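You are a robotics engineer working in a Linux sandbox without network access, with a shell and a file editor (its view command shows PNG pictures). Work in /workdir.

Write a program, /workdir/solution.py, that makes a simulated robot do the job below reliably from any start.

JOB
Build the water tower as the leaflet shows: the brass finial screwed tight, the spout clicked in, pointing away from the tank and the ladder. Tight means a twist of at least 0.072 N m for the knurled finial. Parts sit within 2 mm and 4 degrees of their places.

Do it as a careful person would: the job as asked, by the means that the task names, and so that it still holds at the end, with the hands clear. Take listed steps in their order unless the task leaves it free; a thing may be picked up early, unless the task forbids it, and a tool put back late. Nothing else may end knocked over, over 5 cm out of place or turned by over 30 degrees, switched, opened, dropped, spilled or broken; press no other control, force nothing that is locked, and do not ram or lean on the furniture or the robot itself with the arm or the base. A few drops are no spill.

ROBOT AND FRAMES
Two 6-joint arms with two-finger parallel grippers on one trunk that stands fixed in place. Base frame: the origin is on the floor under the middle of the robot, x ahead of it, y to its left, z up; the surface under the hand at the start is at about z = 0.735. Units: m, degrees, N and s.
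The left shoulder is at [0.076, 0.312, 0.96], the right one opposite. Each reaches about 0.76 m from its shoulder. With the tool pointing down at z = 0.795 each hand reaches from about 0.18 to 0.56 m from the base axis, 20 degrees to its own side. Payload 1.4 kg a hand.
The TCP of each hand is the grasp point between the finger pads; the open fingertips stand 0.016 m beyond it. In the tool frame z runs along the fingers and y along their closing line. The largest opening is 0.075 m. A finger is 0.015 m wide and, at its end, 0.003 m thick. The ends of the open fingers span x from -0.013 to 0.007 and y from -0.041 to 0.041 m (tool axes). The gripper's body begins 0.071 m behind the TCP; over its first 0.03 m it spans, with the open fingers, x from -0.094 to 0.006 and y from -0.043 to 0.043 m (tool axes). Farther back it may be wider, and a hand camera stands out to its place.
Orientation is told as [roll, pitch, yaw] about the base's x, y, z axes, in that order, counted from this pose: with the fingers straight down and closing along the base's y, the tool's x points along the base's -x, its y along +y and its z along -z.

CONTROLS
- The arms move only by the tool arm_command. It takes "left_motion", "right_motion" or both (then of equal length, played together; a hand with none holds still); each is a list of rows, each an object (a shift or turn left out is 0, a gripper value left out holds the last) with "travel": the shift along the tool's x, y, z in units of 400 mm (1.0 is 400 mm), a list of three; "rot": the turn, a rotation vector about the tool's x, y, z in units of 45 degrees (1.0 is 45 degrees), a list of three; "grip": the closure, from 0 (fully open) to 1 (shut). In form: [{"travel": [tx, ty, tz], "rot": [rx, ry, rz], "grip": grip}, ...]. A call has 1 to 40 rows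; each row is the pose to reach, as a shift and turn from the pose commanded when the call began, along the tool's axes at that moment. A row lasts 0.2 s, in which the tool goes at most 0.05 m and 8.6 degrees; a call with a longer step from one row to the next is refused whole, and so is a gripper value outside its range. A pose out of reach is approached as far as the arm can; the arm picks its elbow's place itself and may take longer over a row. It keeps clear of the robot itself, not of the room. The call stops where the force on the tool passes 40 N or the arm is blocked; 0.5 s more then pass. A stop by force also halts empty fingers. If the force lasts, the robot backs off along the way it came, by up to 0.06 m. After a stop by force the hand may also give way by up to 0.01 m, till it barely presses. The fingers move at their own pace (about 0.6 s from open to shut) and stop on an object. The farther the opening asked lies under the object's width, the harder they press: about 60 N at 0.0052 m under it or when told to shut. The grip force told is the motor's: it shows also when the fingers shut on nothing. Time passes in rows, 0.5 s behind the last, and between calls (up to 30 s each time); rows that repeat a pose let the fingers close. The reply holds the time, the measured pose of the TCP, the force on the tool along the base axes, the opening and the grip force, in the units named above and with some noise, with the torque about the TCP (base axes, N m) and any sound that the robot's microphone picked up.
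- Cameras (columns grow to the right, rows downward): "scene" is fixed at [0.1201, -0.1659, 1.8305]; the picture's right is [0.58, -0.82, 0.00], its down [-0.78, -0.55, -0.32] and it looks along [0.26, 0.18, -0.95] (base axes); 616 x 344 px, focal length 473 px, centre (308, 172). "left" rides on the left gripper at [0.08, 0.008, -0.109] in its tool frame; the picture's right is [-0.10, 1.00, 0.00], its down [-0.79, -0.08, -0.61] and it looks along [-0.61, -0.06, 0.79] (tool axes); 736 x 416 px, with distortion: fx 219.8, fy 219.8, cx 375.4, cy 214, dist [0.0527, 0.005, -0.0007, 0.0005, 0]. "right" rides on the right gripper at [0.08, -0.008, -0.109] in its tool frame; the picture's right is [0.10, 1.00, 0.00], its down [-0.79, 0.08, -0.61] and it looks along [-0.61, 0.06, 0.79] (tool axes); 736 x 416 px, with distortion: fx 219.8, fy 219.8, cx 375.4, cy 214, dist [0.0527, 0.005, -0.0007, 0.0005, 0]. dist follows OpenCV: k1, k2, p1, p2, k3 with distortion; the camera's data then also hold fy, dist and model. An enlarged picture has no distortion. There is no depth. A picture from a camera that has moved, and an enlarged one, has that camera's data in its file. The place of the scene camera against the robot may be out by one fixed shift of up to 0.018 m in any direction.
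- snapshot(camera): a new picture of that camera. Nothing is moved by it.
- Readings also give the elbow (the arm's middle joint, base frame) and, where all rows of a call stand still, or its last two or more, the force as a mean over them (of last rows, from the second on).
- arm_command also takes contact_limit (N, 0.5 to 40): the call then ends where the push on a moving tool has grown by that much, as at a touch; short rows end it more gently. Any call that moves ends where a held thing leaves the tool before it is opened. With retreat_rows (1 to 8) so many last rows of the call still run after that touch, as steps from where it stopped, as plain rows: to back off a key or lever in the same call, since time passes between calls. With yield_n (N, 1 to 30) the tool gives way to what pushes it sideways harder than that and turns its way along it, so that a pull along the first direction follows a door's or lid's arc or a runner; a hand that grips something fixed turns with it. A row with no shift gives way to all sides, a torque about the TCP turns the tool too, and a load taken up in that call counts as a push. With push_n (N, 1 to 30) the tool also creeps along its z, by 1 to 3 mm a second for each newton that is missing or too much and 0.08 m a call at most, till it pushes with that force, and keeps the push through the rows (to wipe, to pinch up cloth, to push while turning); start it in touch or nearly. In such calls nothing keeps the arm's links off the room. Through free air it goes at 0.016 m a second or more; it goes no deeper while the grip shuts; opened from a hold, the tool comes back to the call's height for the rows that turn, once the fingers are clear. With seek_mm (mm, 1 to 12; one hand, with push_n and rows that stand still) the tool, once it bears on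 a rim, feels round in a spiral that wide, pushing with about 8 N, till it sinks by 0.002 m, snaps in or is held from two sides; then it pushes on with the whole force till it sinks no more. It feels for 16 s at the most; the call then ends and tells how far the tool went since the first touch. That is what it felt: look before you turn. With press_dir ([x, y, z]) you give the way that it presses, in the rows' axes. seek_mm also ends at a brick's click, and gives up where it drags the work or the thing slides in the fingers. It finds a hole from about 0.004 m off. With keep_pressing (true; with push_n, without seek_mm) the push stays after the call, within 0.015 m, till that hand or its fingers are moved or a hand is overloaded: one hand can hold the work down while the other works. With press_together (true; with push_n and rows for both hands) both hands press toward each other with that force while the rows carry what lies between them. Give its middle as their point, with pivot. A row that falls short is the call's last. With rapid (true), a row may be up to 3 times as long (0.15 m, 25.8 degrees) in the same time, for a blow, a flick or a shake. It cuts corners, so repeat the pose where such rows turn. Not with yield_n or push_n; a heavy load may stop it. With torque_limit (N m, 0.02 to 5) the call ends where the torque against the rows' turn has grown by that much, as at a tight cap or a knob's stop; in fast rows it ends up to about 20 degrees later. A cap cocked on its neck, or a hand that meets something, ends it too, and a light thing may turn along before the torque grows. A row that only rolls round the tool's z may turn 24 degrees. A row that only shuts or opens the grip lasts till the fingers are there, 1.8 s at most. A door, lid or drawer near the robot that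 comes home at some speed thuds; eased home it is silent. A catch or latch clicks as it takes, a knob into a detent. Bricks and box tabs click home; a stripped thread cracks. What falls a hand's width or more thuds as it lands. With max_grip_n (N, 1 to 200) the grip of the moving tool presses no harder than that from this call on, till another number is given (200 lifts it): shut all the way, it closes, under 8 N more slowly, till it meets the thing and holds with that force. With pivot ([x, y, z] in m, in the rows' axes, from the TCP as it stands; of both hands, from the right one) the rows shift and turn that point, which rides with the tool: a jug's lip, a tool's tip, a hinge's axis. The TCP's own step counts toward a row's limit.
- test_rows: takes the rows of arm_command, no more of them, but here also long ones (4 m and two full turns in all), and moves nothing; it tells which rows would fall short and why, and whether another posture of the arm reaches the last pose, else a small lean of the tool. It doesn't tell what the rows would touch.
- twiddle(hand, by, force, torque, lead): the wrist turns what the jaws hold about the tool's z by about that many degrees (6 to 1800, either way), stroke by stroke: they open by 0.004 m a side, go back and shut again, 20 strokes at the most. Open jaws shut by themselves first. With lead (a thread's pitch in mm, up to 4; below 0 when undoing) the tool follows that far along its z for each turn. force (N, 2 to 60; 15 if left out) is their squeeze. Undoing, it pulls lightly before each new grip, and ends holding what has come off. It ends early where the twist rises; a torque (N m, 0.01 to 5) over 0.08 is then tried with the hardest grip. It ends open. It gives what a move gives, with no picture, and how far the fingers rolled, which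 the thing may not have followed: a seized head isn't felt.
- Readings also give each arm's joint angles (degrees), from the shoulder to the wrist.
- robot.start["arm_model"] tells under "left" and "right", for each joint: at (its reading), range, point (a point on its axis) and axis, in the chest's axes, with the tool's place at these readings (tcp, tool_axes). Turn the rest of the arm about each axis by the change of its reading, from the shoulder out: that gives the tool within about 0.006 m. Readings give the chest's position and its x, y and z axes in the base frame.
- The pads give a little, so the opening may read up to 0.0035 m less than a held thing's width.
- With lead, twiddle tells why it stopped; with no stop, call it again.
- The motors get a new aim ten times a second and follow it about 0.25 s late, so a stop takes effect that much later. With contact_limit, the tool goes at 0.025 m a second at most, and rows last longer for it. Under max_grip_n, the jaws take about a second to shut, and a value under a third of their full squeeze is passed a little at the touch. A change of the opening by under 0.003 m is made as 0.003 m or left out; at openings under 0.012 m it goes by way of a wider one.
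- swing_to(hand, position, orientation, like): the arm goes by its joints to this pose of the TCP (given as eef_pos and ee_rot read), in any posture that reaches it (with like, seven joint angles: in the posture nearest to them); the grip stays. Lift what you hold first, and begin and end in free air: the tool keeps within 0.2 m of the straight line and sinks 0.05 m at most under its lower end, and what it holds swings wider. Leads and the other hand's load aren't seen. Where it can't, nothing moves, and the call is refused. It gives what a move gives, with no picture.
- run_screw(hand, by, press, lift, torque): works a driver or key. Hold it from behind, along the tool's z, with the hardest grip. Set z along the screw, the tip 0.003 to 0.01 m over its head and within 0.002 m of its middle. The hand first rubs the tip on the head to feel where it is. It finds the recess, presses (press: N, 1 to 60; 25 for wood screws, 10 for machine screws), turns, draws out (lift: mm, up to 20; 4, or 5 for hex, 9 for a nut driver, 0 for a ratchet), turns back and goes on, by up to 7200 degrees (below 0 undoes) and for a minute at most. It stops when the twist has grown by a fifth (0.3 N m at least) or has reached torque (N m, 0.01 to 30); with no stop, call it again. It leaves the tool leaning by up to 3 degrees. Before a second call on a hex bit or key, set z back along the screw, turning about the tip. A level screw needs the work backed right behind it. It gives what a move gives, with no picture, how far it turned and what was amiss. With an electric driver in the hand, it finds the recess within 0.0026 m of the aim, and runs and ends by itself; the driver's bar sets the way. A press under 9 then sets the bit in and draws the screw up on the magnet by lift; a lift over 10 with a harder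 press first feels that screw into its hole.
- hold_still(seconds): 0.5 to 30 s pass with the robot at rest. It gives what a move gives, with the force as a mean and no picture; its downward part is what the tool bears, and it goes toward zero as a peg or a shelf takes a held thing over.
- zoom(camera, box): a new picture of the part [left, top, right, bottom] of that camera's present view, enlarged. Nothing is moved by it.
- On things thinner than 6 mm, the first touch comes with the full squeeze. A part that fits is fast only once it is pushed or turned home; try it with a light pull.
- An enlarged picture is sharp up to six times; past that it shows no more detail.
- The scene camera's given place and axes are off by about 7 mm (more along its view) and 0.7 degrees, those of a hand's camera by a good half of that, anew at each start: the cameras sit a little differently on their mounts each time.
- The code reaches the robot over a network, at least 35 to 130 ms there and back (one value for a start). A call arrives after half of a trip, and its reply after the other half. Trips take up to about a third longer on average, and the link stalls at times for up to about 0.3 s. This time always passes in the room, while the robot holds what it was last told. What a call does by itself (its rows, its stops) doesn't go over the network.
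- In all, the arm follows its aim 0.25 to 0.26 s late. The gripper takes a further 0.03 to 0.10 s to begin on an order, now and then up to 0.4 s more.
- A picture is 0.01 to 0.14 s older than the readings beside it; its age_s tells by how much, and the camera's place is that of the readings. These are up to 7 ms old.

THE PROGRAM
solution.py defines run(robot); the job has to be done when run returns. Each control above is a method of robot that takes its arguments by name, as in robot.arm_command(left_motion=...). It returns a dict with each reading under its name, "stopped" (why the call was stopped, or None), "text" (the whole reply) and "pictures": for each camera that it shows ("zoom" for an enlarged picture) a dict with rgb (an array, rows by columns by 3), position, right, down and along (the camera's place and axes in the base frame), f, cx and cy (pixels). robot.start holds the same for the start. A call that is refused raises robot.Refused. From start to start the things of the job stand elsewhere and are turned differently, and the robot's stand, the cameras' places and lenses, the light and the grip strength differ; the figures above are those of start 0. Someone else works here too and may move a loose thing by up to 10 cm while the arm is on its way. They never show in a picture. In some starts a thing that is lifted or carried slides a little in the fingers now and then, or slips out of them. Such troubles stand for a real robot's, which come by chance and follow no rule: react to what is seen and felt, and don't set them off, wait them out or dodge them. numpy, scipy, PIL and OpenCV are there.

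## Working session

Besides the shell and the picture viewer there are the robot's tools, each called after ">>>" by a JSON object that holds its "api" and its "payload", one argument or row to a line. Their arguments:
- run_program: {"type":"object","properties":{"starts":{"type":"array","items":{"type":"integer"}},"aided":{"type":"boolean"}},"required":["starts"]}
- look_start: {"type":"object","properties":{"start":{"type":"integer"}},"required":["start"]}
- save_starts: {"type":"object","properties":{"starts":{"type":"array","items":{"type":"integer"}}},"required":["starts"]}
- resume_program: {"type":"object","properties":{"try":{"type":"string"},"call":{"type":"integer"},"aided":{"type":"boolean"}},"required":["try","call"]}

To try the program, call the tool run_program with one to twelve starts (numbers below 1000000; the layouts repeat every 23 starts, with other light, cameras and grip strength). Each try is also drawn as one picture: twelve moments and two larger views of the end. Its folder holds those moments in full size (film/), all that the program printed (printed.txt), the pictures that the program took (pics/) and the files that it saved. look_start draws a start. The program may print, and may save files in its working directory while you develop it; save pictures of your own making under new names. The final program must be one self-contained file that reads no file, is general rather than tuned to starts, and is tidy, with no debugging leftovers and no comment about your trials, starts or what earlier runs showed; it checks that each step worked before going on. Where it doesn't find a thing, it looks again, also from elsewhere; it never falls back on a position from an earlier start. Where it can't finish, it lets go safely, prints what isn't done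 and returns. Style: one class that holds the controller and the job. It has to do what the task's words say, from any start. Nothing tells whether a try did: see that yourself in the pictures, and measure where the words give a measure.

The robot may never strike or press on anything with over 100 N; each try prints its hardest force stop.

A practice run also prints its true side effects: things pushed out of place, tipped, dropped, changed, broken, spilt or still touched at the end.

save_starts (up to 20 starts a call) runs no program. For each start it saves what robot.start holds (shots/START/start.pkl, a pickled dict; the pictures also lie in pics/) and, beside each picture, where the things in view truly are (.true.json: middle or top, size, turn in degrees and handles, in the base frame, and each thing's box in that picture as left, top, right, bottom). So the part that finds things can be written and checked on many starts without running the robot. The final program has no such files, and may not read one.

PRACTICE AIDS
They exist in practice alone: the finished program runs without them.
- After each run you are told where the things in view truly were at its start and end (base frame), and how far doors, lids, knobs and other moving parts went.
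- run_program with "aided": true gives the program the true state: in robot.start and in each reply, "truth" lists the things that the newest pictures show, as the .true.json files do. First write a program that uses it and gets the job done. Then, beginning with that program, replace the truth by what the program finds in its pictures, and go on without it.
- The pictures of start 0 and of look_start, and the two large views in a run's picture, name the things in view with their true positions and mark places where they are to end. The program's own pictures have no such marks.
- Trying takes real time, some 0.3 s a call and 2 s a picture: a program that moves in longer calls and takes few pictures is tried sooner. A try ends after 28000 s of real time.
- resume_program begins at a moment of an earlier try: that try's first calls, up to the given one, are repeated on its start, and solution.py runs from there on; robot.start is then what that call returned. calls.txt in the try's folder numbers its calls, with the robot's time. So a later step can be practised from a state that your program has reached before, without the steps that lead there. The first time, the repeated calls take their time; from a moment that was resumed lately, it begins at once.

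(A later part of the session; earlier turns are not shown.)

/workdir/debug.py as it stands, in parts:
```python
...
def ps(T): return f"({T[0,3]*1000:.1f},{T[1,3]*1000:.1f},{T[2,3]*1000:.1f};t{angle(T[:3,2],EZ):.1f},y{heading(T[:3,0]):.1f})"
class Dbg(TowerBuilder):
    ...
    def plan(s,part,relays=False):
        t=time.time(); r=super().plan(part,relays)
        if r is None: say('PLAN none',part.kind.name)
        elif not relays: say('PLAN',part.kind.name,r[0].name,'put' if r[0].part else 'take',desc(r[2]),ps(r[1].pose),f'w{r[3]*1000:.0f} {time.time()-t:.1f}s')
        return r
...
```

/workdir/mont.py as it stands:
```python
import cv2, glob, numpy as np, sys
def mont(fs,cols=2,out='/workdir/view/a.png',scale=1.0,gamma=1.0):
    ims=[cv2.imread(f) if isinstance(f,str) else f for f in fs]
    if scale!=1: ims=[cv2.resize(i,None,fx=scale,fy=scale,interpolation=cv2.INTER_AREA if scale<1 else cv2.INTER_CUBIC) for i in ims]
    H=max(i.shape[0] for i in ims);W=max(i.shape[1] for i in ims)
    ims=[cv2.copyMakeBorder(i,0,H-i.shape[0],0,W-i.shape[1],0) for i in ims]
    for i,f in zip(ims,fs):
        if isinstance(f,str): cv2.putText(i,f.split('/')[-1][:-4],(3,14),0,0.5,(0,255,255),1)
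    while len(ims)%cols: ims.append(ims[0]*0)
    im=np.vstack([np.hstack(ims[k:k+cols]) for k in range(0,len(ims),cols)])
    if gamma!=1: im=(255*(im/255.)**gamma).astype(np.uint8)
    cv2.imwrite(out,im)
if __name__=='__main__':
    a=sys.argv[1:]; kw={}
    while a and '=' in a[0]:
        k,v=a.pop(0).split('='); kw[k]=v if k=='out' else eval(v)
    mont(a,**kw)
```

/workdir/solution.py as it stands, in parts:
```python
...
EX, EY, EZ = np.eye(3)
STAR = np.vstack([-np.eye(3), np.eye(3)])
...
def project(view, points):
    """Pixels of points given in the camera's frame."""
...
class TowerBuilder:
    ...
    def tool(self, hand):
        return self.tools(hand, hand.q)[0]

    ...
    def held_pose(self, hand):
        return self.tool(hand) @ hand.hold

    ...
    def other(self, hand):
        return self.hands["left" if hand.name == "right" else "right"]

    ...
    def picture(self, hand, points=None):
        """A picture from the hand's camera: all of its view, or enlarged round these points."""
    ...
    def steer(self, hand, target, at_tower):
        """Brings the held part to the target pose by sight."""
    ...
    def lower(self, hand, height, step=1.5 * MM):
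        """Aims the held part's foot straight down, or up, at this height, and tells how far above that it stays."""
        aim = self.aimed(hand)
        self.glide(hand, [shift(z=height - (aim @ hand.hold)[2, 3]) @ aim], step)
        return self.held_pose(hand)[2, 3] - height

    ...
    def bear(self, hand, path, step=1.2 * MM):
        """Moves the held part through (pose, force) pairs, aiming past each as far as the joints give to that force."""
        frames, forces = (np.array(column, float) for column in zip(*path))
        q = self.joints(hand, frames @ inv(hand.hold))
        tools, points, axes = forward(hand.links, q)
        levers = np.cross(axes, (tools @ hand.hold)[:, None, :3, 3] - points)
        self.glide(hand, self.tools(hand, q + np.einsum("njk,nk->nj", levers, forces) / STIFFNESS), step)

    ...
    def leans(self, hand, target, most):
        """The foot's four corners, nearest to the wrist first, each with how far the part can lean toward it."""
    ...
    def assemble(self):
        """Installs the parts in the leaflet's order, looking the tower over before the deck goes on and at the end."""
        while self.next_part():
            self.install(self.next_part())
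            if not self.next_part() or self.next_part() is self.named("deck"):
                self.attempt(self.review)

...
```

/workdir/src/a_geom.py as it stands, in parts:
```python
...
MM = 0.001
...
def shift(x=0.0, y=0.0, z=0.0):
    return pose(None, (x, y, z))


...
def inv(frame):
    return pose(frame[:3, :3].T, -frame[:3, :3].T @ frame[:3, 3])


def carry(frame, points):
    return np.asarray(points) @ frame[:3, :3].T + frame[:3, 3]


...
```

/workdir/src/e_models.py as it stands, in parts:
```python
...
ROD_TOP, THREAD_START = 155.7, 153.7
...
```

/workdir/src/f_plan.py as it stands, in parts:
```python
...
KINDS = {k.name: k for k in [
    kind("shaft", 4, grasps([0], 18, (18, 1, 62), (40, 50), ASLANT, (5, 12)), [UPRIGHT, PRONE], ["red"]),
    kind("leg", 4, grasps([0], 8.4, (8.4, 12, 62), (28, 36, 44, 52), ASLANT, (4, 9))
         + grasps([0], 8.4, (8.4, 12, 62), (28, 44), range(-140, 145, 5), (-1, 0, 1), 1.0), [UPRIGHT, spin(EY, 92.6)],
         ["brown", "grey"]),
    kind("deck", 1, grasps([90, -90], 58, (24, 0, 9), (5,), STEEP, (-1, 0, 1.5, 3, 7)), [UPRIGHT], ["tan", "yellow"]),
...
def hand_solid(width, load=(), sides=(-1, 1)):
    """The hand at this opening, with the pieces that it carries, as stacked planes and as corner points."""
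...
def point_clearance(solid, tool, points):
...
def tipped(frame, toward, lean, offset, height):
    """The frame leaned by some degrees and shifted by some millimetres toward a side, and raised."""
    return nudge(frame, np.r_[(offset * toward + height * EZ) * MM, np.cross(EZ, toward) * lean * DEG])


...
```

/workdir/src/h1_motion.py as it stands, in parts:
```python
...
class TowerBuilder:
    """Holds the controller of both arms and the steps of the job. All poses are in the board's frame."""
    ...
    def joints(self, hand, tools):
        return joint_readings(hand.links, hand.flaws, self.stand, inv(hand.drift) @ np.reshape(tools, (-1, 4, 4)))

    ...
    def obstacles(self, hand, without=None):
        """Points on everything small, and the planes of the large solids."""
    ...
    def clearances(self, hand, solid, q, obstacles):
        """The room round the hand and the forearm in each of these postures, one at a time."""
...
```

View /workdir/view/a.png

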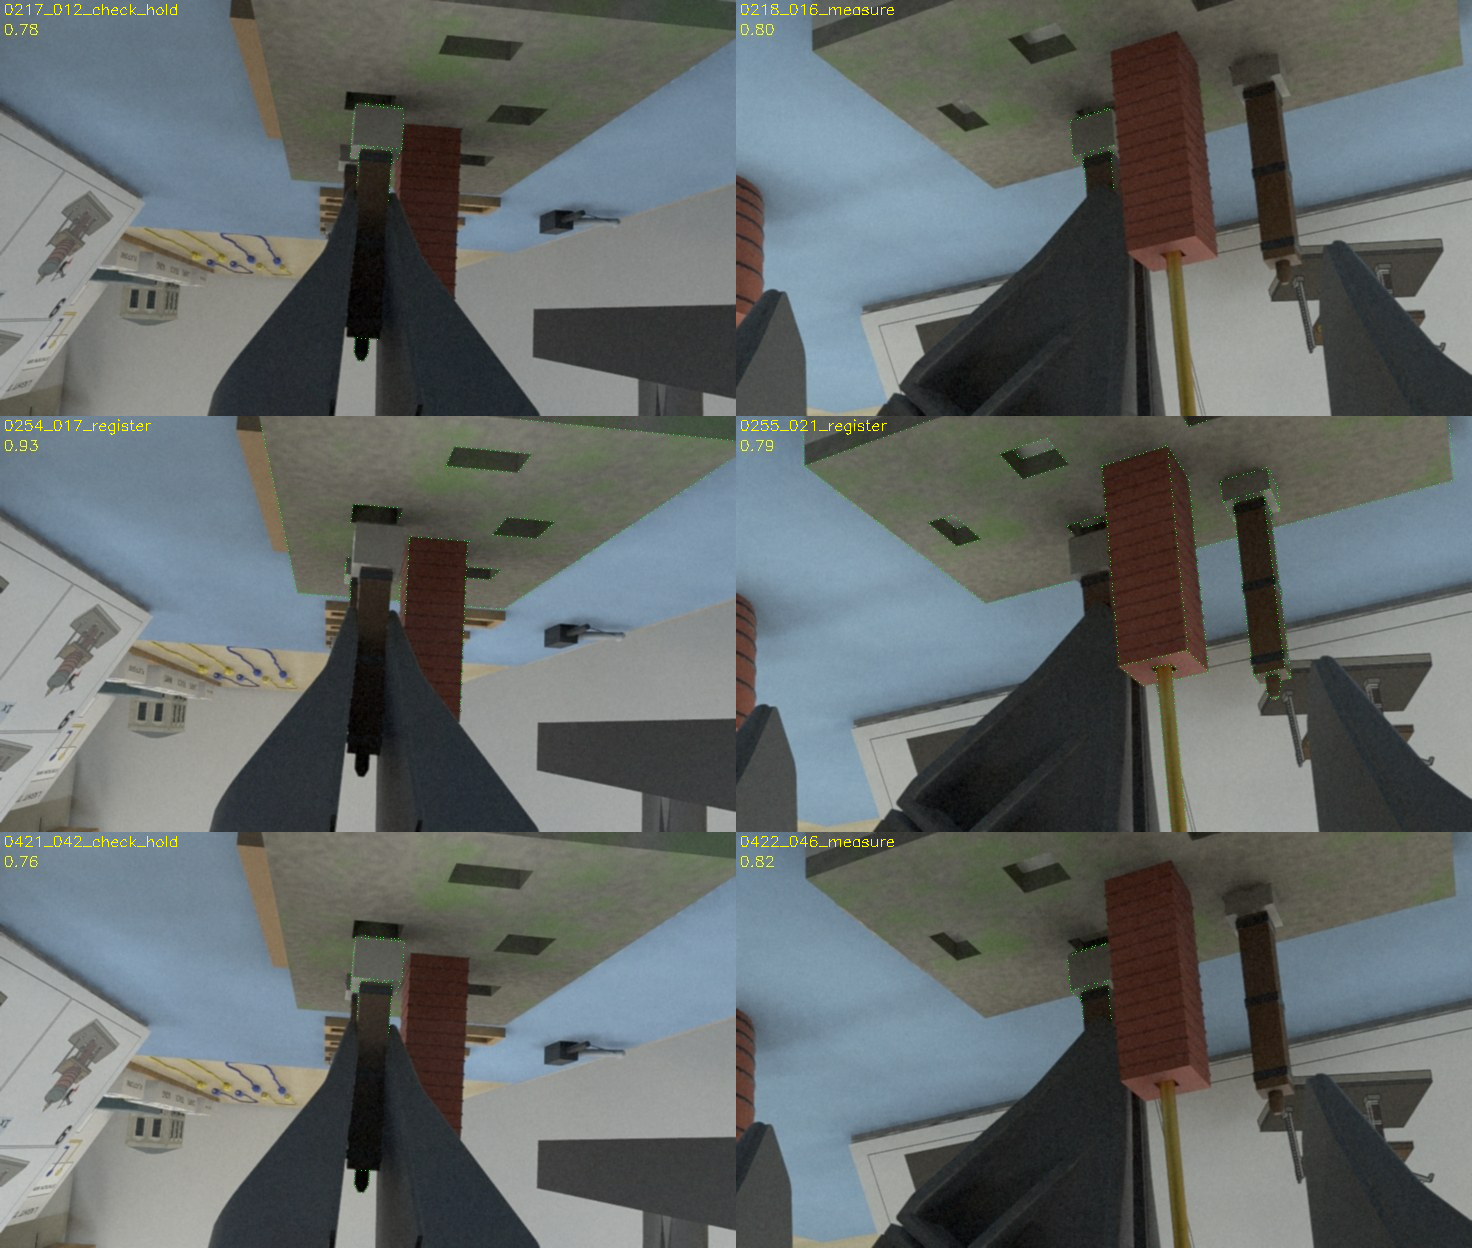

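```bash
cd /workdir && cat > t60.py <<'E'
from dev import *
from debug import ps
def load(f):
    b=TowerBuilder.__new__(TowerBuilder); b.__dict__.update(pickle.load(open(f,'rb')))
    for p in b.parts: p.kind=KINDS[p.kind]
    return b
if __name__=='__main__':
  for f in ('runs/039_start43/states/0171_leg.pkl','runs/039_start43/states/0778_ladder.pkl','runs/039_start43/states/0131_leg.pkl','runs/039_start43/states/0313_leg.pkl'):
    b=load(f); h=next(h for h in b.hands.values() if h.part); p=h.part
    st=b.plan(p); target=st[2]@h.hold; rim=shift(z=6*MM)@target
    print(f,'hold',ps(h.hold),'tool',(st[2][:3,3]/MM).round(1))
    for name,fr in (('rim',rim),('seat',target),('lean+y',tipped(rim,np.array([1,1,0.]),4,0,0)),('lean-y',tipped(rim,np.array([1,-1,0.]),4,0,0))):
        T=fr@inv(h.hold); pts=b.obstacles(h)[0]; sol=hand_solid(h.width)
        loc=carry(inv(T),pts)
        print('  ',name,'rod top in tool',(carry(inv(T),[[0,0,ROD_TOP*MM]])[0]/MM).round(1),'clear',round(point_clearance(sol,T,pts)/MM,1), 'all',round(next(b.clearances(h,sol,b.joints(h,T),b.obstacles(h)))/MM,1))
E
python3 t60.py; sed -n 1,135p src/f_plan.py
```

```text
runs/039_start43/states/0171_leg.pkl hold (22.2,0.0,31.4;t135.0,y-180.0) tool [ 21.  -29.4  45.9]
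   rim rod top in tool [-94.2  21.  -52.6] clear 7.1 all 7.1
   seat rod top in tool [-98.4  21.  -56.9] clear 4.4 all 4.4
   lean+y rod top in tool [-86.8  30.9 -59.2] clear 2.4 all 2.4
   lean-y rod top in tool [-98.4  30.8 -43.1] clear -0.0 all 0.0
runs/039_start43/states/0778_ladder.pkl hold (21.0,0.2,29.5;t129.9,y-90.0) tool [  0.2 -68.1  43. ]
   rim rod top in tool [-125.5    0.2  -16.2] clear 3.9 all 3.8
   seat rod top in tool [-130.1    0.2  -20. ] clear 5.0 all 5.0
   lean+y rod top in tool [-121.7   10.2  -26.1] clear 0.3 all 0.2
   lean-y rod top in tool [-128.1    9.9   -5.6] clear 7.4 all 7.4
runs/039_start43/states/0131_leg.pkl hold (22.7,0.0,32.1;t134.9,y-180.0) tool [21.  29.7 46.7]
   rim rod top in tool [-93.8 -21.  -51.7] clear 2.9 all 2.8
   seat rod top in tool [-98.1 -21.  -56. ] clear 2.7 all 2.7
   lean+y rod top in tool [-98.1 -30.8 -42.1] clear 0.0 all 0.0
   lean-y rod top in tool [-86.5 -30.9 -58.3] clear 3.8 all 3.8
runs/039_start43/states/0313_leg.pkl hold (19.4,-0.1,25.0;t129.7,y-180.0) tool [-27.9  23.1  38.9]
   rim rod top in tool [-103.1  -23.1  -49.3] clear 8.9 all 8.9
   seat rod top in tool [-107.7  -23.1  -53.1] clear 7.8 all 7.8
   lean+y rod top in tool [-96.1 -32.9 -56.4] clear 7.1 all 7.2
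   lean-y rod top in tool [-98.5 -13.1 -58.5] clear 4.8 all 4.8
# ---------------------------------------------------------------- grasps and resting poses

def leaning(azimuth, tilt):
    """A tool pose whose fingers lean from straight down by 'tilt' toward 'azimuth', with the camera trailing."""
    return spin(EZ, azimuth) @ spin(EY, -tilt) @ pose(DOWN)


def bite(face, tool):
    """How far within the pads' outline the best covered of these points lies, in millimetres."""
    x, _, z = carry(inv(tool), face).T / MM
    return np.min([15.7 - z, 6.2 - x, 0.78 * (x + 7.4 + 0.805 * (15.7 - z))], axis=0).max()


def grasps(azimuths, width, face, heights, tilts, depths, penalty=0.0, limb=np.eye(4), least=3.0):
    """Tool poses in a part's frame, each with the part's width between the pads and a cost.

    The face gripped is given by its breadth, its lowest and its highest point, in millimetres, in the limb's frame.
    """
    grid = np.array(list(itertools.product(np.linspace(-0.5, 0.5, 5) * face[0], [0], np.linspace(*face[1:], 25)))) * MM
    out = []
    for azimuth, height, tilt, depth in itertools.product(azimuths, heights, tilts, depths):
        tool = shift(z=height * MM) @ leaning(0, tilt) @ shift((0.3 * depth - 0.5) * MM, 0, (depth - 15.7) * MM)
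        firmness = bite(grid, tool)
        cost = penalty + 8 * np.exp(-firmness / 1.8) + 0.012 * (height - heights[0]) + 0.003 * abs(tilt - 25)
        if firmness > least:
            out.append((limb @ spin(EZ, azimuth) @ tool, width * MM, cost + 0.02 * max(9 - depth, 0)))
    return out


def resting(body, turn):
    """The part, turned like this, resting on the plane z = 0 with its middle over the origin."""
    middle = carry(turn, body.middle)
    return shift(-middle[0], -middle[1], -carry(turn, body.corners)[:, 2].min()) @ turn


def kind(name, symmetry, choices, turns, paints):
    body = SHAPES[name]
    low, high = body.corners.min(0) / MM, body.corners.max(0) / MM
    tools, widths, costs = (np.array(column) for column in zip(*choices))
    return SimpleNamespace(name=name, body=body, skin=skin(body), box=block(*zip(low, high), drawn=False),
                           symmetry=symmetry, twins=np.array([spin(EZ, 360 * k / symmetry) for k in range(symmetry)]),
                           grasps=tools, widths=widths, costs=costs, paints=paints,
                           rests=[resting(body, turn) for turn in turns])


UPRIGHT, PRONE, SUPINE = np.eye(4), spin(EY, 90), spin(EY, -90)
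PIPE = shift(0, 4 * MM, 18.6 * MM) @ spin(EX, -69.8)
ROUND_LIMBS = {("spout", 3.9): np.eye(4), ("spout", 5.2): PIPE}
ROUND = 24
STEEP, ASLANT, ANY_TILT = range(-30, 70, 10), range(-100, 100, 5), range(-140, 150, 10)
KINDS = {k.name: k for k in [
    kind("shaft", 4, grasps([0], 18, (18, 1, 62), (40, 50), ASLANT, (5, 12)), [UPRIGHT, PRONE], ["red"]),
    kind("leg", 4, grasps([0], 8.4, (8.4, 12, 62), (28, 36, 44, 52), ASLANT, (4, 9))
         + grasps([0], 8.4, (8.4, 12, 62), (28, 44), range(-140, 145, 5), (-1, 0, 1), 1.0), [UPRIGHT, spin(EY, 92.6)],
         ["brown", "grey"]),
    kind("deck", 1, grasps([90, -90], 58, (24, 0, 9), (5,), STEEP, (-1, 0, 1.5, 3, 7)), [UPRIGHT], ["tan", "yellow"]),
    kind("tank", ROUND, grasps([0], 54, (6, 0, 50), (25, 36), ASLANT[::2], (12,)), [UPRIGHT, PRONE], ["red"]),
    kind("roof", ROUND, grasps([0], 59, (6, 0, 8), (5,), STEEP, (-1.5, -0.7, 0, 1, 2, 3)), [UPRIGHT], ["green"]),
    kind("finial", ROUND, grasps([0], 15, (1, 1, 10), (5, 8), ANY_TILT, (1, 3, 5)), [UPRIGHT, PRONE], ["brass"]),
    kind("ladder", 2, grasps([90], 14, (3, 12, 92), (28, 40, 55), ASLANT[::2], (4, 9))
         + grasps([0], 3, (14, 12, 92), (28, 45, 65, 86), ASLANT[::2], (4, 9), 0.5)
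         + grasps([90], 14, (3, 12, 92), (22, 32), range(-140, 145, 5), (-2.5, -1.7, -1, 0, 1), 1.0, least=1.5),
         [UPRIGHT, spin(EX, 91.8)], ["white", "grey"]),
    kind("spout", 1, grasps([90, -90], 12, (12, 1, 24), (17,), range(-30, 90, 10), (2, 5))
         + grasps([0, 180], 3.9, (0, 24, 47), (37,), range(-130, 135, 5), (0.3, 1, 2, 3, 4.5), 0.5)
         + grasps([0, 180], 12, (12, 1, 14), (4, 7), range(-130, 135, 10), (2, 3, 4.5), 0.8)
         + grasps([0, 180], 5.2, (0, 8, 26), (15, 20), range(-130, 135, 5), (1, 2, 3, 4.5), 4.0, PIPE),
         [PRONE, SUPINE, UPRIGHT], ["black", "white"]),
]}


# ---------------------------------------------------------------- clearance

# Convex pieces of the hand in the tool's frame, each with the extra room that it should be given.
HAND_BODY = [(block((-94, 6), 90, (-98, -68), drawn=False), 2 * MM),
             (block((-92, -70), 30, (-118, -98), drawn=False), 3 * MM),
             (block((-76, -13), 62, (-205, -98), drawn=False), 3 * MM),
             (block((-13, 85), 24, (-138, -126), drawn=False), 2 * MM),
             (moved(block(25, 41, (-26, 0), drawn=False), shift(0.08, 0, -0.109) @ spin(EY, -38)), 2 * MM)]
HAND_SECTIONS = [((-22, 18), 52, 28), ((-106, 115), 74, -62), ((-106, 115), 60, -160), ((-95, 10), 55, -250)]
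HAND_SPACE = hull([(x, side * y, z) for xs, y, z in HAND_SECTIONS for x in xs for side in (-1, 1)], drawn=False)
PEDESTAL = block((-300, 178), 900, (700, 870), drawn=False)
LINK_RADIUS = 45 * MM


def hand_solid(width, load=(), sides=(-1, 1)):
    """The hand at this opening, with the pieces that it carries, as stacked planes and as corner points."""
    pieces = [(moved(p, shift(y=side * width / 2)), 0.0) for side in sides for p in FINGERS[side].pieces]
    pieces += HAND_BODY + [(p, 0.0) for p in load]
    return SimpleNamespace(planes=np.vstack([p.planes - (0, 0, 0, room) for p, room in pieces]),
                           starts=np.cumsum([0] + [len(p.planes) for p, _ in pieces[:-1]]),
                           corners=np.vstack([p.corners for p, _ in pieces]),
                           rooms=np.concatenate([np.full(len(p.corners), room) for p, room in pieces]))


def wall_clearance(solid, tools, walls):
    corners = solid.corners @ tools[:, :3, :3].transpose(0, 2, 1) + tools[:, None, :3, 3]
    return np.min([(depth_outside(planes, corners) - solid.rooms).min(1) for planes in walls], axis=0)


def point_clearance(solid, tool, points):
    local = (points - tool[:3, 3]) @ tool[:3, :3]
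    low, high = solid.corners.min(0) - 20 * MM, solid.corners.max(0) + 20 * MM
    local = local[((local > low) & (local < high)).all(1)]
    if not len(local):
        return 20 * MM
    return np.maximum.reduceat(solid.planes[:, :3] @ local.T + solid.planes[:, 3:], solid.starts).min()


def joint_room(links, q):
    """Degrees left to the nearest joint limit or to the stretched arm; negative out of reach."""
    upper, fore = np.diff(links.points[1:4], axis=0)
    bend = q[:, 2] - links.at[2] + signed_angle(upper, fore, links.axes[1])
    room = np.c_[q - links.limits[:, 0], links.limits[:, 1] - q, (bend - 12 * DEG) / 2].min(1) / DEG
    return np.nan_to_num(room, nan=-1.0)


def between(start, end, step, turn=4.0):
    """Poses on the straight way to 'end', at most 'step' metres and 'turn' degrees apart."""
    way = gap(start, end)
    count = int(np.ceil(max(np.linalg.norm(way[:3]) / step, np.linalg.norm(way[3:]) / (turn * DEG), 1)))
    return [nudge(start, way * (k + 1) / count) for k in range(count)]


def backed_off(tool, distance):
    """The tool drawn back along the fingers and upward."""
    away = EZ - tool[:3, 2]
    return shift(*(distance * unit(away - tool[:3, 1] * (away @ tool[:3, 1])))) @ tool


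def tipped(frame, toward, lean, offset, height):
    """The frame leaned by some degrees and shifted by some millimetres toward a side, and raised."""
    return nudge(frame, np.r_[(offset * toward + height * EZ) * MM, np.cross(EZ, toward) * lean * DEG])
```

View /workdir/runs/042_start43/film.png

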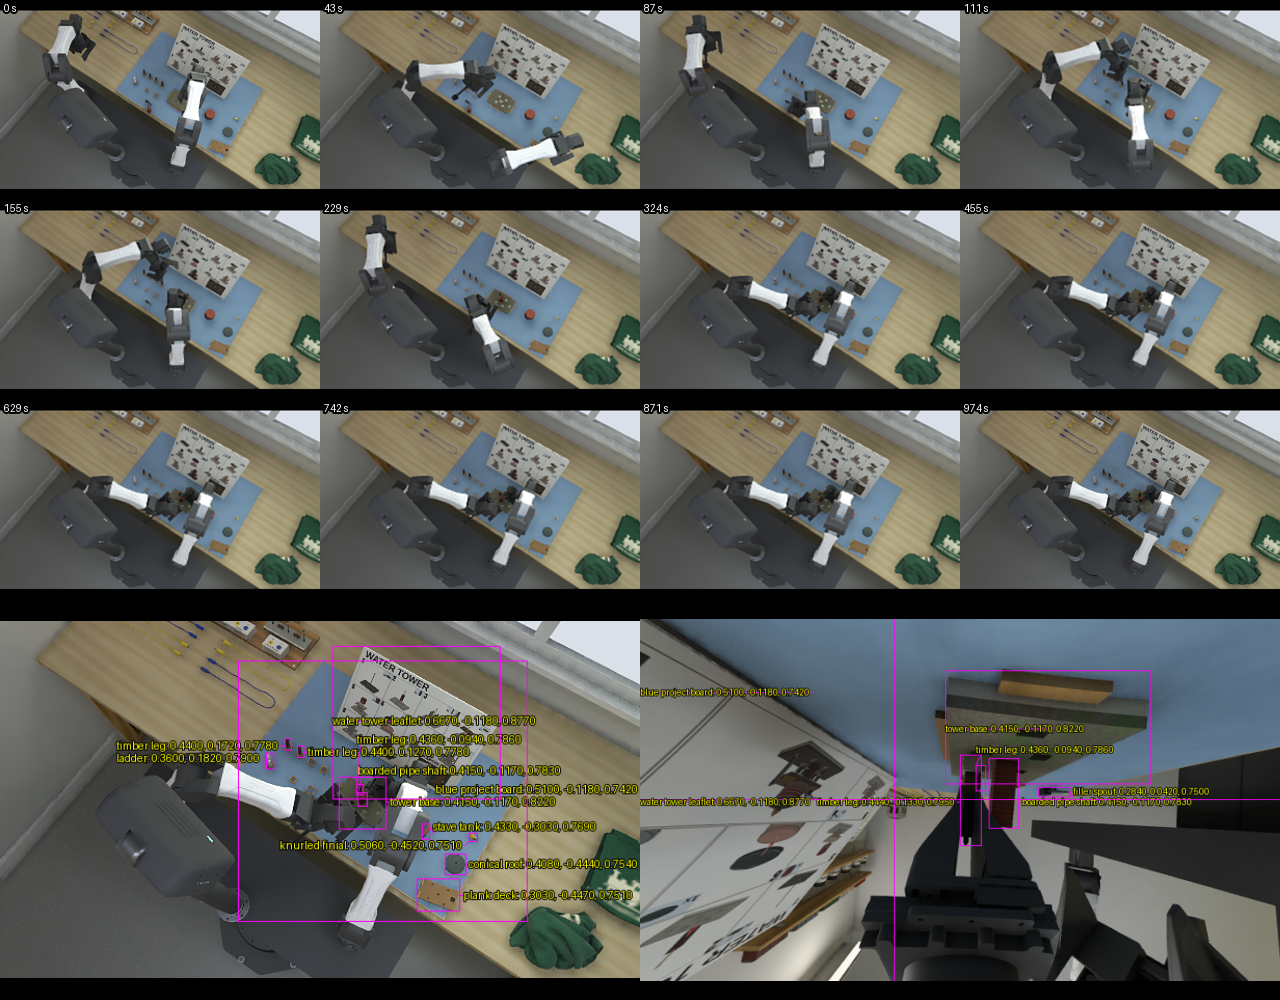

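```bash
cd /workdir && cat > exp3.py <<'E'
import sys; sys.path.insert(0,'/workdir')
from debug import *
class X(Dbg):
    def shot(s,hand,tag):
        w=s.other(hand)
        for nm,f in (('top',np.array([[0,0,.15]])+0.05*STAR),('foot',s.held_pose(hand)[:3,3]+0.015*STAR)):
            v=s.picture(w,f); eye=s.tool(w)@w.mount
            im=(255*(np.clip(v.image[...,::-1],0,255)/255)**0.6).astype(np.uint8).copy()
            if nm=='top':
                for u in project(v,carry(inv(eye)@s.tool(hand),hand_solid(hand.width).corners)):
                    if np.isfinite(u).all() and abs(u).max()<2000: cv2.circle(im,(int(u[0]),int(u[1])),2,(0,255,0),-1)
            cv2.imwrite(f'fits/x_{tag}_{nm}.jpg',im)
        print(tag,'is',ps(s.held_pose(hand)),'F',hand.force,'T',hand.torque,'rod',(carry(inv(s.tool(hand)),[[0,0,ROD_TOP*MM]])[0]/MM).round(1))
    def plug_in(s,hand,target,mouth,at_tower):
        rim=shift(z=mouth-target[2,3])@target
        corners=list(s.leans(hand,target,4.0))
        for j in (1,3):
            corner,lean=corners[j]
            s.lower(hand,mouth+5*MM,4*MM); s.steer(hand,shift(z=5*MM)@rim,at_tower)
            back,push,side,down=2.4,0.6,2.5,-3.2*EZ
            path=[(tipped(rim, corner, lean, -back, 3), 0 * EZ), (tipped(rim, corner, lean, -back, 0), down),
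                         (tipped(rim, corner, lean, -back / 2, 0), down + side * corner),
                         (tipped(rim, corner, lean, push, -0.7), down + side * corner),
                         (tipped(rim, corner, lean / 2, push / 2, -2), down + side / 2 * corner),
                         (tipped(rim, corner, 0, 0, -4), down)]
            for k in range(3):
                s.bear(hand,path[2*k:2*k+2]); s.shot(hand,f'{j}{k}')
        raise KeyError('done')
def run(robot):
    b=X(robot)
    try: b.assemble()
    except KeyError: pass
E
cp exp3.py solution.py
```

```text
(no output)
```

>>> {"api": "resume_program", "payload": {
  "try": "039_start43",
  "call": 171
}}

```text
start 43: the program ran to its end; ended at 294 s after 40 calls; force stops 0; side effects: tower leg2 is still touched; tower base is still touched; picture: runs/043_start43/film.png
truly, at the start (base frame, m): boarded pipe shaft middle [0.257, 0.005, 0.775], turned -76.0 degrees; timber leg middle [0.44, 0.17, 0.778], turned -90.0 degrees; timber leg middle [0.44, 0.125, 0.778], turned -90.0 degrees; timber leg middle [0.44, 0.08, 0.778], turned -90.0 degrees; timber leg middle [0.44, 0.035, 0.778], turned -90.0 degrees; plank deck middle [0.303, -0.449, 0.751], turned 103.0 degrees; stave tank middle [0.433, -0.305, 0.769], turned 161.0 degrees; conical roof middle [0.408, -0.446, 0.754], turned 138.0 degrees; ladder middle [0.36, 0.18, 0.79], turned -90.0 degrees; knurled finial middle [0.504, -0.454, 0.751], turned -101.0 degrees; filler spout middle [0.283, 0.04, 0.75], turned -2.0 degrees; tower base middle [0.415, -0.12, 0.822], turned -90.0 degrees; blue project board middle [0.51, -0.12, 0.742], turned -90.0 degrees; water tower leaflet middle [0.667, -0.12, 0.877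], turned -90.0 degrees; blue plug middle [0.52, 0.574, 0.741], turned 180.0 degrees; blue lead middle [0.54, 0.421, 0.737]
truly, at the end (base frame, m): boarded pipe shaft middle [0.415, -0.119, 0.783], turned -179.0 degrees; timber leg middle [0.44, 0.17, 0.778], turned -90.0 degrees; timber leg middle [0.44, 0.125, 0.778], turned -90.0 degrees; timber leg middle [0.439, -0.136, 0.795], turned 0.0 degrees; timber leg middle [0.436, -0.096, 0.786], turned -180.0 degrees; plank deck middle [0.303, -0.449, 0.751], turned 103.0 degrees; stave tank middle [0.433, -0.305, 0.769], turned 161.0 degrees; conical roof middle [0.408, -0.446, 0.754], turned 138.0 degrees; ladder middle [0.36, 0.18, 0.79], turned -90.0 degrees; knurled finial middle [0.507, -0.454, 0.751], turned -10.0 degrees; filler spout middle [0.283, 0.04, 0.75], turned -2.0 degrees; tower base middle [0.415, -0.119, 0.822], turned -90.0 degrees; blue project board middle [0.51, -0.12, 0.742], turned -90.0 degrees; water tower leaflet middle [0.667, -0.12, 0.877], turned -90.0 degrees
10 is (19.0,-20.9,13.4;t4.3,y89.8) F [-0.1 -0.4  4.2] T [-0.08  0.04  0.  ] rod [-96.   26.8 -48.6]
11 is (23.0,-24.0,13.8;t4.3,y89.8) F [-4.9  1.3  2.7] T [0.   0.01 0.02] rod [-97.8  30.8 -45.7]
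12 is (21.2,-19.9,13.2;t1.6,y89.8) F [ 3.5 -5.7  8.2] T [0.38 0.17 0.05] rod [-94.4  22.2 -52.9]
30 is (14.6,-20.2,19.9;t5.2,y90.5) F [-2.5 -5.8  9.5] T [0.67 0.06 0.14] rod [-84.3  25.9 -52.9]
31 is (16.2,-14.2,20.6;t5.0,y91.0) F [-7.  -7.7 10.6] T [ 0.76 -0.26  0.19] rod [-80.8  27.5 -54.6]
32 is (24.0,-15.4,15.7;t2.7,y89.6) F [ 4.  -3.6  6.5] T [0.52 0.41 0.07] rod [-91.4  24.4 -52. ]
```

```bash
cd /workdir && cp built_036.py solution.py; F=$(ls -d runs/*/ | tail -1)fits; python3 mont.py cols=2 $F/x_10_foot.jpg $F/x_11_foot.jpg $F/x_12_foot.jpg $F/x_32_foot.jpg $F/x_31_top.jpg $F/x_32_top.jpg
```

```text
(no output)
```

View /workdir/view/a.png

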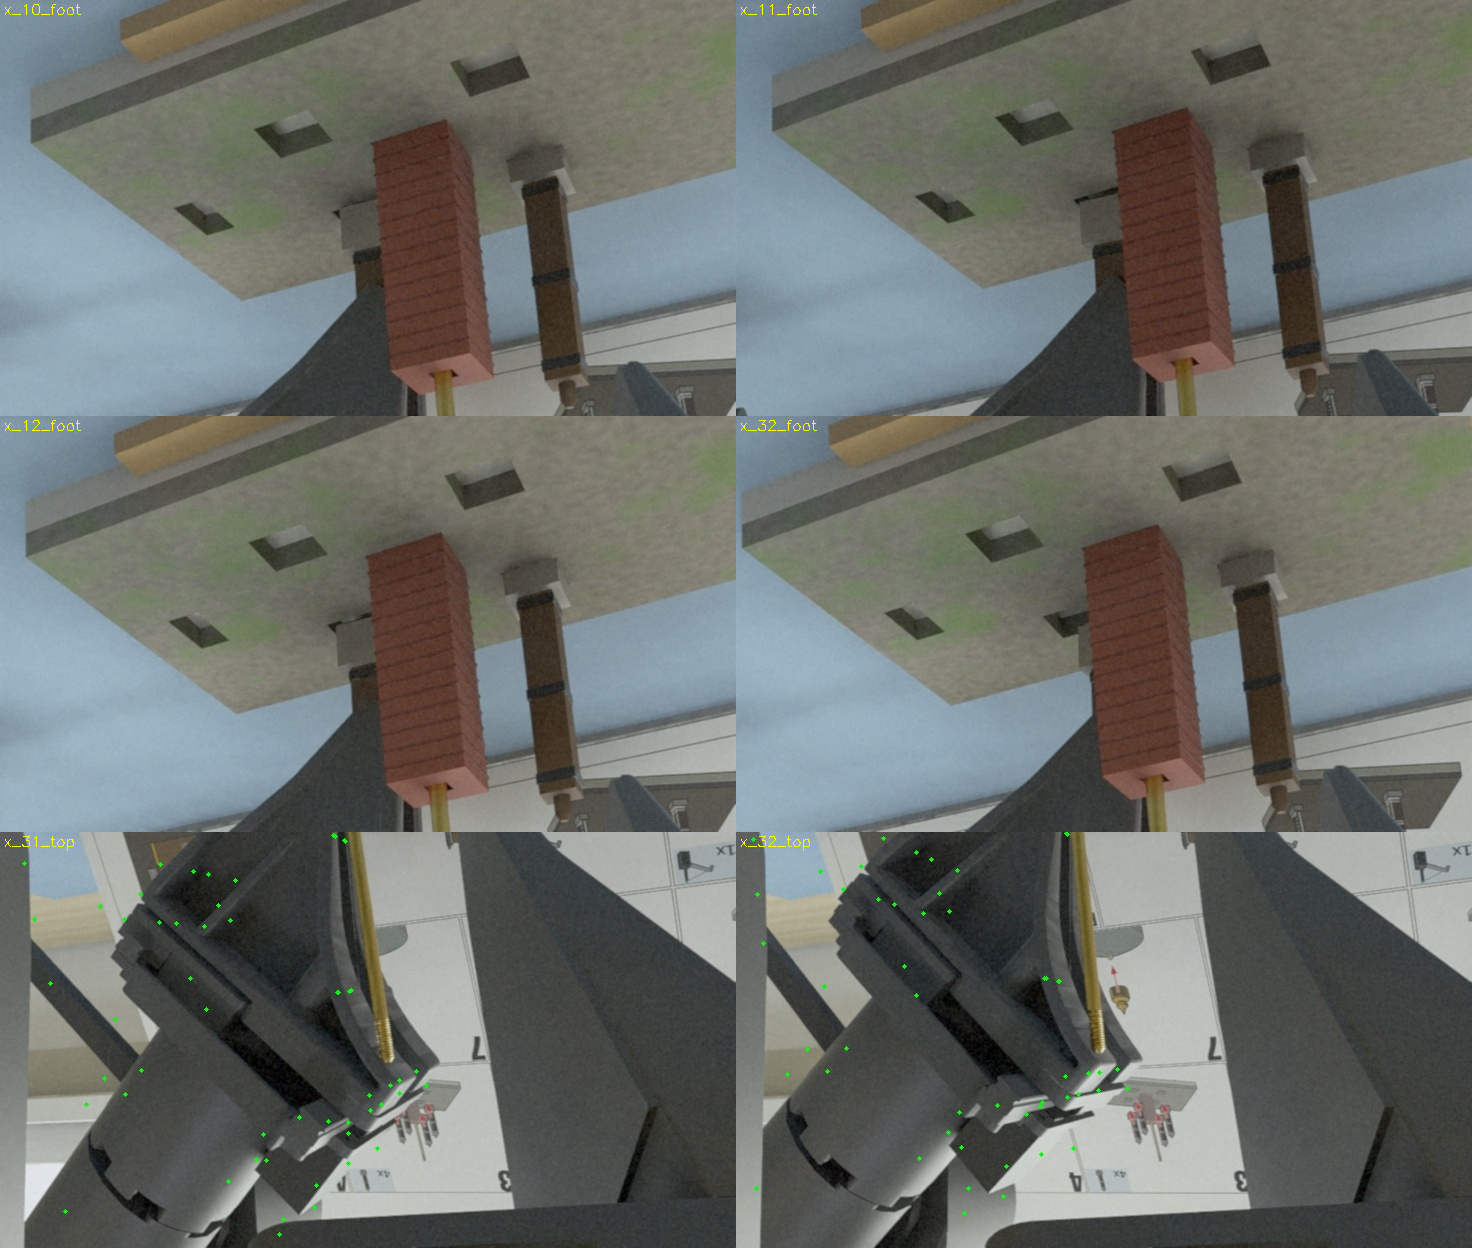

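```bash
cd /workdir && cat src/h3_plan.py; sed -n 136,244p src/f_plan.py; cat offline.py
```

```text
    # ------------------------------------------------------------ planning grasps

    def stations(self, part, relays):
        """Where the part may be taken from or put: its seat first, then its present place, then free places."""
        def station(frame, cost=0.0):
            mouths = [6 * MM] if holder_of(part.kind, frame) is not None else []
            return SimpleNamespace(pose=frame, rise=16 * MM, cost=cost, mouths=mouths, seat=False)
        rise = part.mouths[0] - part.seat[2, 3] + 9 * MM
        out = [SimpleNamespace(pose=self.seat_of(part), rise=rise, cost=0.0, mouths=part.mouths, seat=True),
               station(part.pose)]
        if not relays:
            return out
        points = self.obstacles(None, part)[0]
        for centre, name in HOLDERS:
            home = shift(*np.multiply(centre, MM))
            empty = all(np.linalg.norm((p.pose - home)[:2, 3]) > 15 * MM for p in self.loose_things(part))
            if name == part.kind.name and empty:
                out += [station(home @ spin(EZ, yaw)) for yaw in ((0, 90, 180, 270) if name == "spout" else (0,))]
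        for rest in part.kind.rests:
            upright = rest[2, 2] > 0.9
            if (not upright) if part.kind.name == "spout" else upright or part.pose[2, 2] < 0.7:
                yaws = range(0, 360 // part.kind.symmetry, 15) if upright else range(0, 360, 30)
                risk = 1.5 * (upright and part.kind.name in ("leg", "ladder"))
                places = free_places(points, part.kind, rest, yaws)
                out += [station(frame, risk + 0.012 / free) for frame, free in places]
        return out

    def seat_of(self, part):
        """Where the part belongs; the spout's pocket goes with the deck, which has play."""
        deck = self.named("deck")
        return deck.pose @ inv(deck.seat) @ part.seat if part.kind.name == "spout" and deck.fitted else part.seat

    def started(self, part):
        """Whether the part is already on the rod or in the mouth of its seat."""
        hand = self.holder(part)
        frame = self.held_pose(hand) if hand else part.pose
        error = gap(frame, least_spun(part.kind, self.seat_of(part), frame))
        return (on_rod(frame) if on_rod(part.seat) else np.linalg.norm(error[:2]) < 3 * MM
                and frame[2, 3] < part.mouths[0] + 1 * MM and np.linalg.norm(error[3:]) < 12 * DEG)

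    def named(self, name):
        return next(part for part in self.parts if part.kind.name == name)

    def station_cost(self, hand, part, station, tool, width, obstacles, slack):
        """The cost of working at a station with this tool pose, by the room for hand and joints and the view."""
        raised = shift(z=station.rise) @ tool
        free = [tool, backed_off(tool, 15 * MM), backed_off(tool, HOVER)]
        loaded = between(tool, raised, 22 * MM) + [backed_off(raised, standoff(station))]
        q = self.joints(hand, free + loaded)
        room = joint_room(hand.links, q).min()
        if room < 1 + 3 * slack:
            return np.inf
        # How close the fingers may come to the board and the table has been weighed with the grasp.
        points, walls = obstacles[0], [w + (0, 0, 0, 6 * MM) for w in obstacles[1][:2]] + obstacles[1][2:]
        around = np.vstack([points, carry(station.pose, part.kind.skin)]), walls
        least, clear = (0.2 + slack) * MM, 1.0
        for gap_ in itertools.chain(self.clearances(hand, hand_solid(opening_for(width)), q[:3], around),
                                    self.clearances(hand, hand_solid(width), q[3:], (points, walls))):
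            clear = min(clear, gap_)
            if clear < least:
                return np.inf
        things = [(p.kind.body, p.pose, 3 * MM) for p in self.loose_things(part) if not station.seat]
        unseen = max(hidden(around[0][len(points)::4], (t @ hand.mount)[:3, 3], things).mean() for t in free[::2])
        return 1.5 * np.exp(-room / 8) + 2 * np.exp(-clear / (1.5 * MM)) + 8 * max(unseen - 0.25, 0)

    def plan(self, part, relays=False):
        """The next place to take the part from or put it, on the cheapest chain of grasps to its seat, if any."""
        part_kind, hands = part.kind, list(self.hands.values())
        holder, started = self.holder(part), self.started(part)
        tools, widths, costs = part_kind.grasps, part_kind.widths, part_kind.costs
        if holder:
            tools, widths, costs = np.vstack([tools, [inv(holder.hold)]]), np.r_[widths, holder.span], np.r_[costs, 0]
        stations, obstacles = self.stations(part, relays), self.obstacles(None, part)
        nodes = grasp_nodes(stations, part_kind.twins, tools, widths)
        count = len(nodes.grasp)
        place, grasp, frames = (np.concatenate([column] * 2) for column in (nodes.place, nodes.grasp, nodes.tools))
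        mode = grasp + len(tools) * (np.arange(2 * count) >= count)
        room = np.concatenate([joint_room(hand.links, self.joints(hand, nodes.tools)) for hand in hands])
        cost = np.tile(nodes.cost, 2) + 1.5 * np.exp(-room / 8)
        held = len(tools) * (1 + hands.index(holder)) - 1 if holder else -1
        keep = (room > 1) & ~((place == 1) & bool(holder)) & ((grasp < len(part_kind.grasps)) | (mode == held))
        place, grasp, mode, frames, cost = (column[keep] for column in (place, grasp, mode, frames, cost))
        checked = np.zeros(len(cost), bool)
        while True:
            chain_, total = cheapest_chain(place, mode, cost, np.tile(costs, 2) + REGRASP_COST, len(stations), held)
            if not relays and not started and total > 2 * REGRASP_COST + 1:
                return self.plan(part, relays=True)
            if not chain_:
                return None
            if checked[chain_].all():
                n = chain_[0]
                return hands[mode[n] // len(tools)], stations[place[n]], frames[n], widths[grasp[n]]
            for n in chain_:
                if not checked[n]:
                    checked[n] = True
                    cost[n] += self.station_cost(hands[mode[n] // len(tools)], part, stations[place[n]], frames[n],
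                                                 widths[grasp[n]], obstacles, 0.0 if mode[n] == held else 1.0)
def on_rod(frame):
    """Whether a part at this pose is threaded on the rod."""
    return np.linalg.norm(frame[:2, 3]) < 6 * MM and frame[2, 3] < (ROD_TOP + 1) * MM and frame[2, 2] > 0.9


BASE_SKIN, FITTINGS_SKIN, FINGERLESS = skin(BASE), skin(FITTINGS), hand_solid(0, sides=())
FINGERTIPS = np.vstack([np.linspace(tip[:, None], tip, 12).reshape(-1, 3)
                        for tip in (f.pieces[0].corners for f in FINGERS.values())])
# The table beside the board holds other people's things.
CLUTTER = [block((-200, 600), (-1000, -520), (-9, 90), drawn=False),
           block((130, 600), (430, 1000), (-9, 300), drawn=False)]
JOINT_LEVERS = np.array([0.45, 0.45, 0.35, 0.22, 0.18, 0.12])
HOVER = 45 * MM
REGRASP_COST = 3.0


def resample(way, step):
    """Joint angles along a chain of straight joint moves, with the rough distance that the hand has gone."""
    marks = np.r_[0, np.cumsum(np.linalg.norm(np.diff(way, axis=0) * JOINT_LEVERS, axis=1) + 1e-9)]
    along = np.linspace(0, marks[-1], int(marks[-1] / step) + 2)
    return np.stack([np.interp(along, marks, column) for column in way.T], 1), along


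def opening_for(width):
    return min(max(width + 7 * MM, 13 * MM), 75 * MM)


def standoff(station):
    """How far beside and above a station's way in the free travel ends."""
    return 8 * MM if station.pose[2, 3] + station.rise > ROD_TOP * MM else 35 * MM


def settled(part_kind, frame):
    """The pose, spun about a lying round part's own axis so that its y axis is level."""
    if part_kind.symmetry != ROUND or frame[2, 2] > 0.7:
        return frame
    return frame @ spin(EZ, np.arctan2(frame[2, 1], frame[2, 0]) / DEG)


def least_spun(part_kind, frame, like):
    """Among the poses that look the same as 'frame', the one nearest to 'like'."""
    turn = frame[:3, :3].T @ like[:3, :3]
    spun = np.arctan2(turn[1, 0] - turn[0, 1], turn[0, 0] + turn[1, 1]) / DEG
    period = 360 / part_kind.symmetry
    return frame @ spin(EZ, spun if part_kind.symmetry == ROUND else period * round(spun / period))


def free_places(points, part_kind, rest, yaws):
    """For each yaw and each patch of the board, the resting pose that is farthest from these points, and how far."""
    step, corner = 3 * MM, np.array([-0.165, -0.378])
    free = np.ones((106, 253), np.uint8)
    free[[0, -1]] = free[:, [0, -1]] = 0
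    cells = np.clip(np.rint((points[:, :2] - corner) / step).astype(int), 0, np.subtract(free.shape, 1))
    free[cells[:, 0], cells[:, 1]] = 0
    distance = cv2.distanceTransform(free, cv2.DIST_L2, 5) * step
    for yaw in yaws:
        frame = spin(EZ, yaw) @ rest
        cells = np.rint(carry(frame, part_kind.skin)[:, :2] / step).astype(np.int32)
        half = np.abs(cells).max()
        footprint = np.zeros((2 * half + 1,) * 2, np.uint8)
        cv2.fillConvexPoly(footprint, cv2.convexHull(cells[:, ::-1] + half), 1)
        room = cv2.erode(distance, footprint)
        for i, j in itertools.product(range(0, 104, 26), range(0, 252, 28)):
            patch = room[i:i + 26, j:j + 28]
            if patch.max() > 9 * MM:
                cell = np.add(np.unravel_index(patch.argmax(), patch.shape), (i, j))
                yield shift(*(corner + step * cell)) @ frame, patch.max()


def grasp_nodes(stations, twins, tools, widths):
    """Every grasp at every station that keeps the hand off the board: station, grasp, tool pose and cost."""
    local = (twins[:, None] @ tools).reshape(-1, 4, 4)
    grasp = np.tile(np.arange(len(tools)), len(twins))
    solids = {width: hand_solid(opening_for(width)) for width in set(widths)}
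    usable, columns = {}, []
    for k, station in enumerate(stations):
        level = tuple(station.pose[2].round(5))
        if level not in usable:
            frames, height = station.pose @ local, np.zeros(len(local))
            floor = [np.array([[0, 0, 1, -ground(station.pose[:3, 3])]])]
            for width, solid in solids.items():
                height[widths[grasp] == width] = wall_clearance(solid, frames[widths[grasp] == width], floor)
            lean, belly = np.abs(frames[:, 2, 1]), wall_clearance(FINGERLESS, frames, floor)
            chosen = np.flatnonzero((height > 0.6 * MM) & (lean < 0.3) & (frames[:, 2, 2] < 0.2))
            usable[level] = chosen, (3 * lean[chosen] + 2 * np.exp(-height[chosen] / (1.2 * MM))
                                     + 2 * np.exp(-belly[chosen] / (4 * MM)))
        chosen, cost = usable[level]
        columns.append((np.full(len(chosen), k), grasp[chosen], station.pose @ local[chosen], cost + station.cost))
    return SimpleNamespace(**dict(zip(("place", "grasp", "tools", "cost"), map(np.concatenate, zip(*columns)))))


def cheapest_chain(place, mode, cost, mode_costs, stations, held):
    """Nodes that alternately take and put the part, from station 1 (or the mode held) to station 0, and their cost."""
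    left = np.r_[0.0, np.full(stations - 1, np.inf)]
    for _ in range(4 if stations > 2 else 1):
        put = cost + np.where(place == 1, np.inf, left[place])
        carried = np.full(len(mode_costs), np.inf)
        np.minimum.at(carried, mode, put)
        take = np.where(mode == held, np.inf, cost + (carried + mode_costs)[mode])
        np.minimum.at(left, place, take)
    total = left[1] if held < 0 else carried[held] + mode_costs[held]
    nodes, here, now = [], 1, held
    while np.isfinite(total) and here != 0:
        if now < 0:
            nodes.append(np.where(place == here, take, np.inf).argmin())
            now = mode[nodes[-1]]
        nodes.append(np.where(mode == now, put, np.inf).argmin())
        here, now = place[nodes[-1]], -1
    return nodes, total
from dev import *
def true_pose(n,c,yaw,tilt):
    P=shift(*c)@spin(EZ,yaw)
    if n=='spout': return shift(z=max(0,0.006-c[2]) if c[0]>-0.165 else 0)@P@shift(0.0155,0.022)@pose(np.c_[EZ,-EX,-EY])
    if n=='finial': return settled(KINDS[n],P@shift(0,0.0125)@pose(np.c_[EX,EZ,-EY]))
    z=-0.009 if c[2]<0.025 and n=='shaft' else 0
    return shift(c[0],c[1],z)@spin(EZ,yaw+(90 if n=='deck' else 0))
def make(i):
    s=pickle.load(open(f'shots/{i}/start.pkl','rb')); O,T=truth_of(i)
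    b=TowerBuilder(SimpleNamespace(start=s,Refused=KeyError)); b.stand=shift(*-O)
    for n,c,y,t in T:
        if n not in('leg','ladder'): b.named(n).pose=true_pose(n,c,y,t)
    for h in b.hands.values():
        side=1 if h.name=='left' else -1
        h.q=backward(h.links,(shift(0.25,side*0.47,1.0)@leaning(side*40,15))[None])[0]
    return b
def desc(T):
    az=heading(np.cross(T[:3,1],EZ)); a=np.array([np.cos(az*DEG),np.sin(az*DEG),0])
    return f"az{az:.0f}/t{np.arctan2(T[:3,2]@a,-T[2,2])/DEG:.0f}"+(f"/l{np.arcsin(T[2,1])/DEG:.0f}" if abs(T[2,1])>0.05 else '')
def simulate(b,only=None):
    out=[]
    for p in b.parts:
        t=time.time(); s=''
        if only is None or p.kind.name in only:
          try:
            for k in range(5):
                h,st,T,w=b.plan(p); h.part=p; h.hold=inv(T)@p.pose; h.span=w
                h2,st,T2,w=b.plan(p); h.part=None; p.pose=T2@h.hold
                s+=f" {h.name[0]}:{desc(T)}>{desc(T2)}"+(f" w{w*1000:.0f}" if p.kind.name in('ladder','spout') else '')+(f" h{inv(h.hold)[2,3]*1000:.0f}" if st.seat else f"@{st.pose[0,3]*1000:.0f},{st.pose[1,3]*1000:.0f}")
                if st.seat: break
          except RuntimeError as e: s+=' FAIL '+str(e)
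          out.append(f"{p.kind.name}{s} ({time.time()-t:.0f}s)")
        for h in b.hands.values(): h.part=None
        p.pose=b.seat_of(p) if p.kind.name!='leg' or p.pose[2,3]<0.004 else p.pose; p.fitted=True
    return out
if __name__=='__main__':
    for i in eval(sys.argv[1]):
        b=make(i); print(i,-b.stand[:2,3],' | '.join(simulate(b,sys.argv[2:] or None)),flush=True)
```

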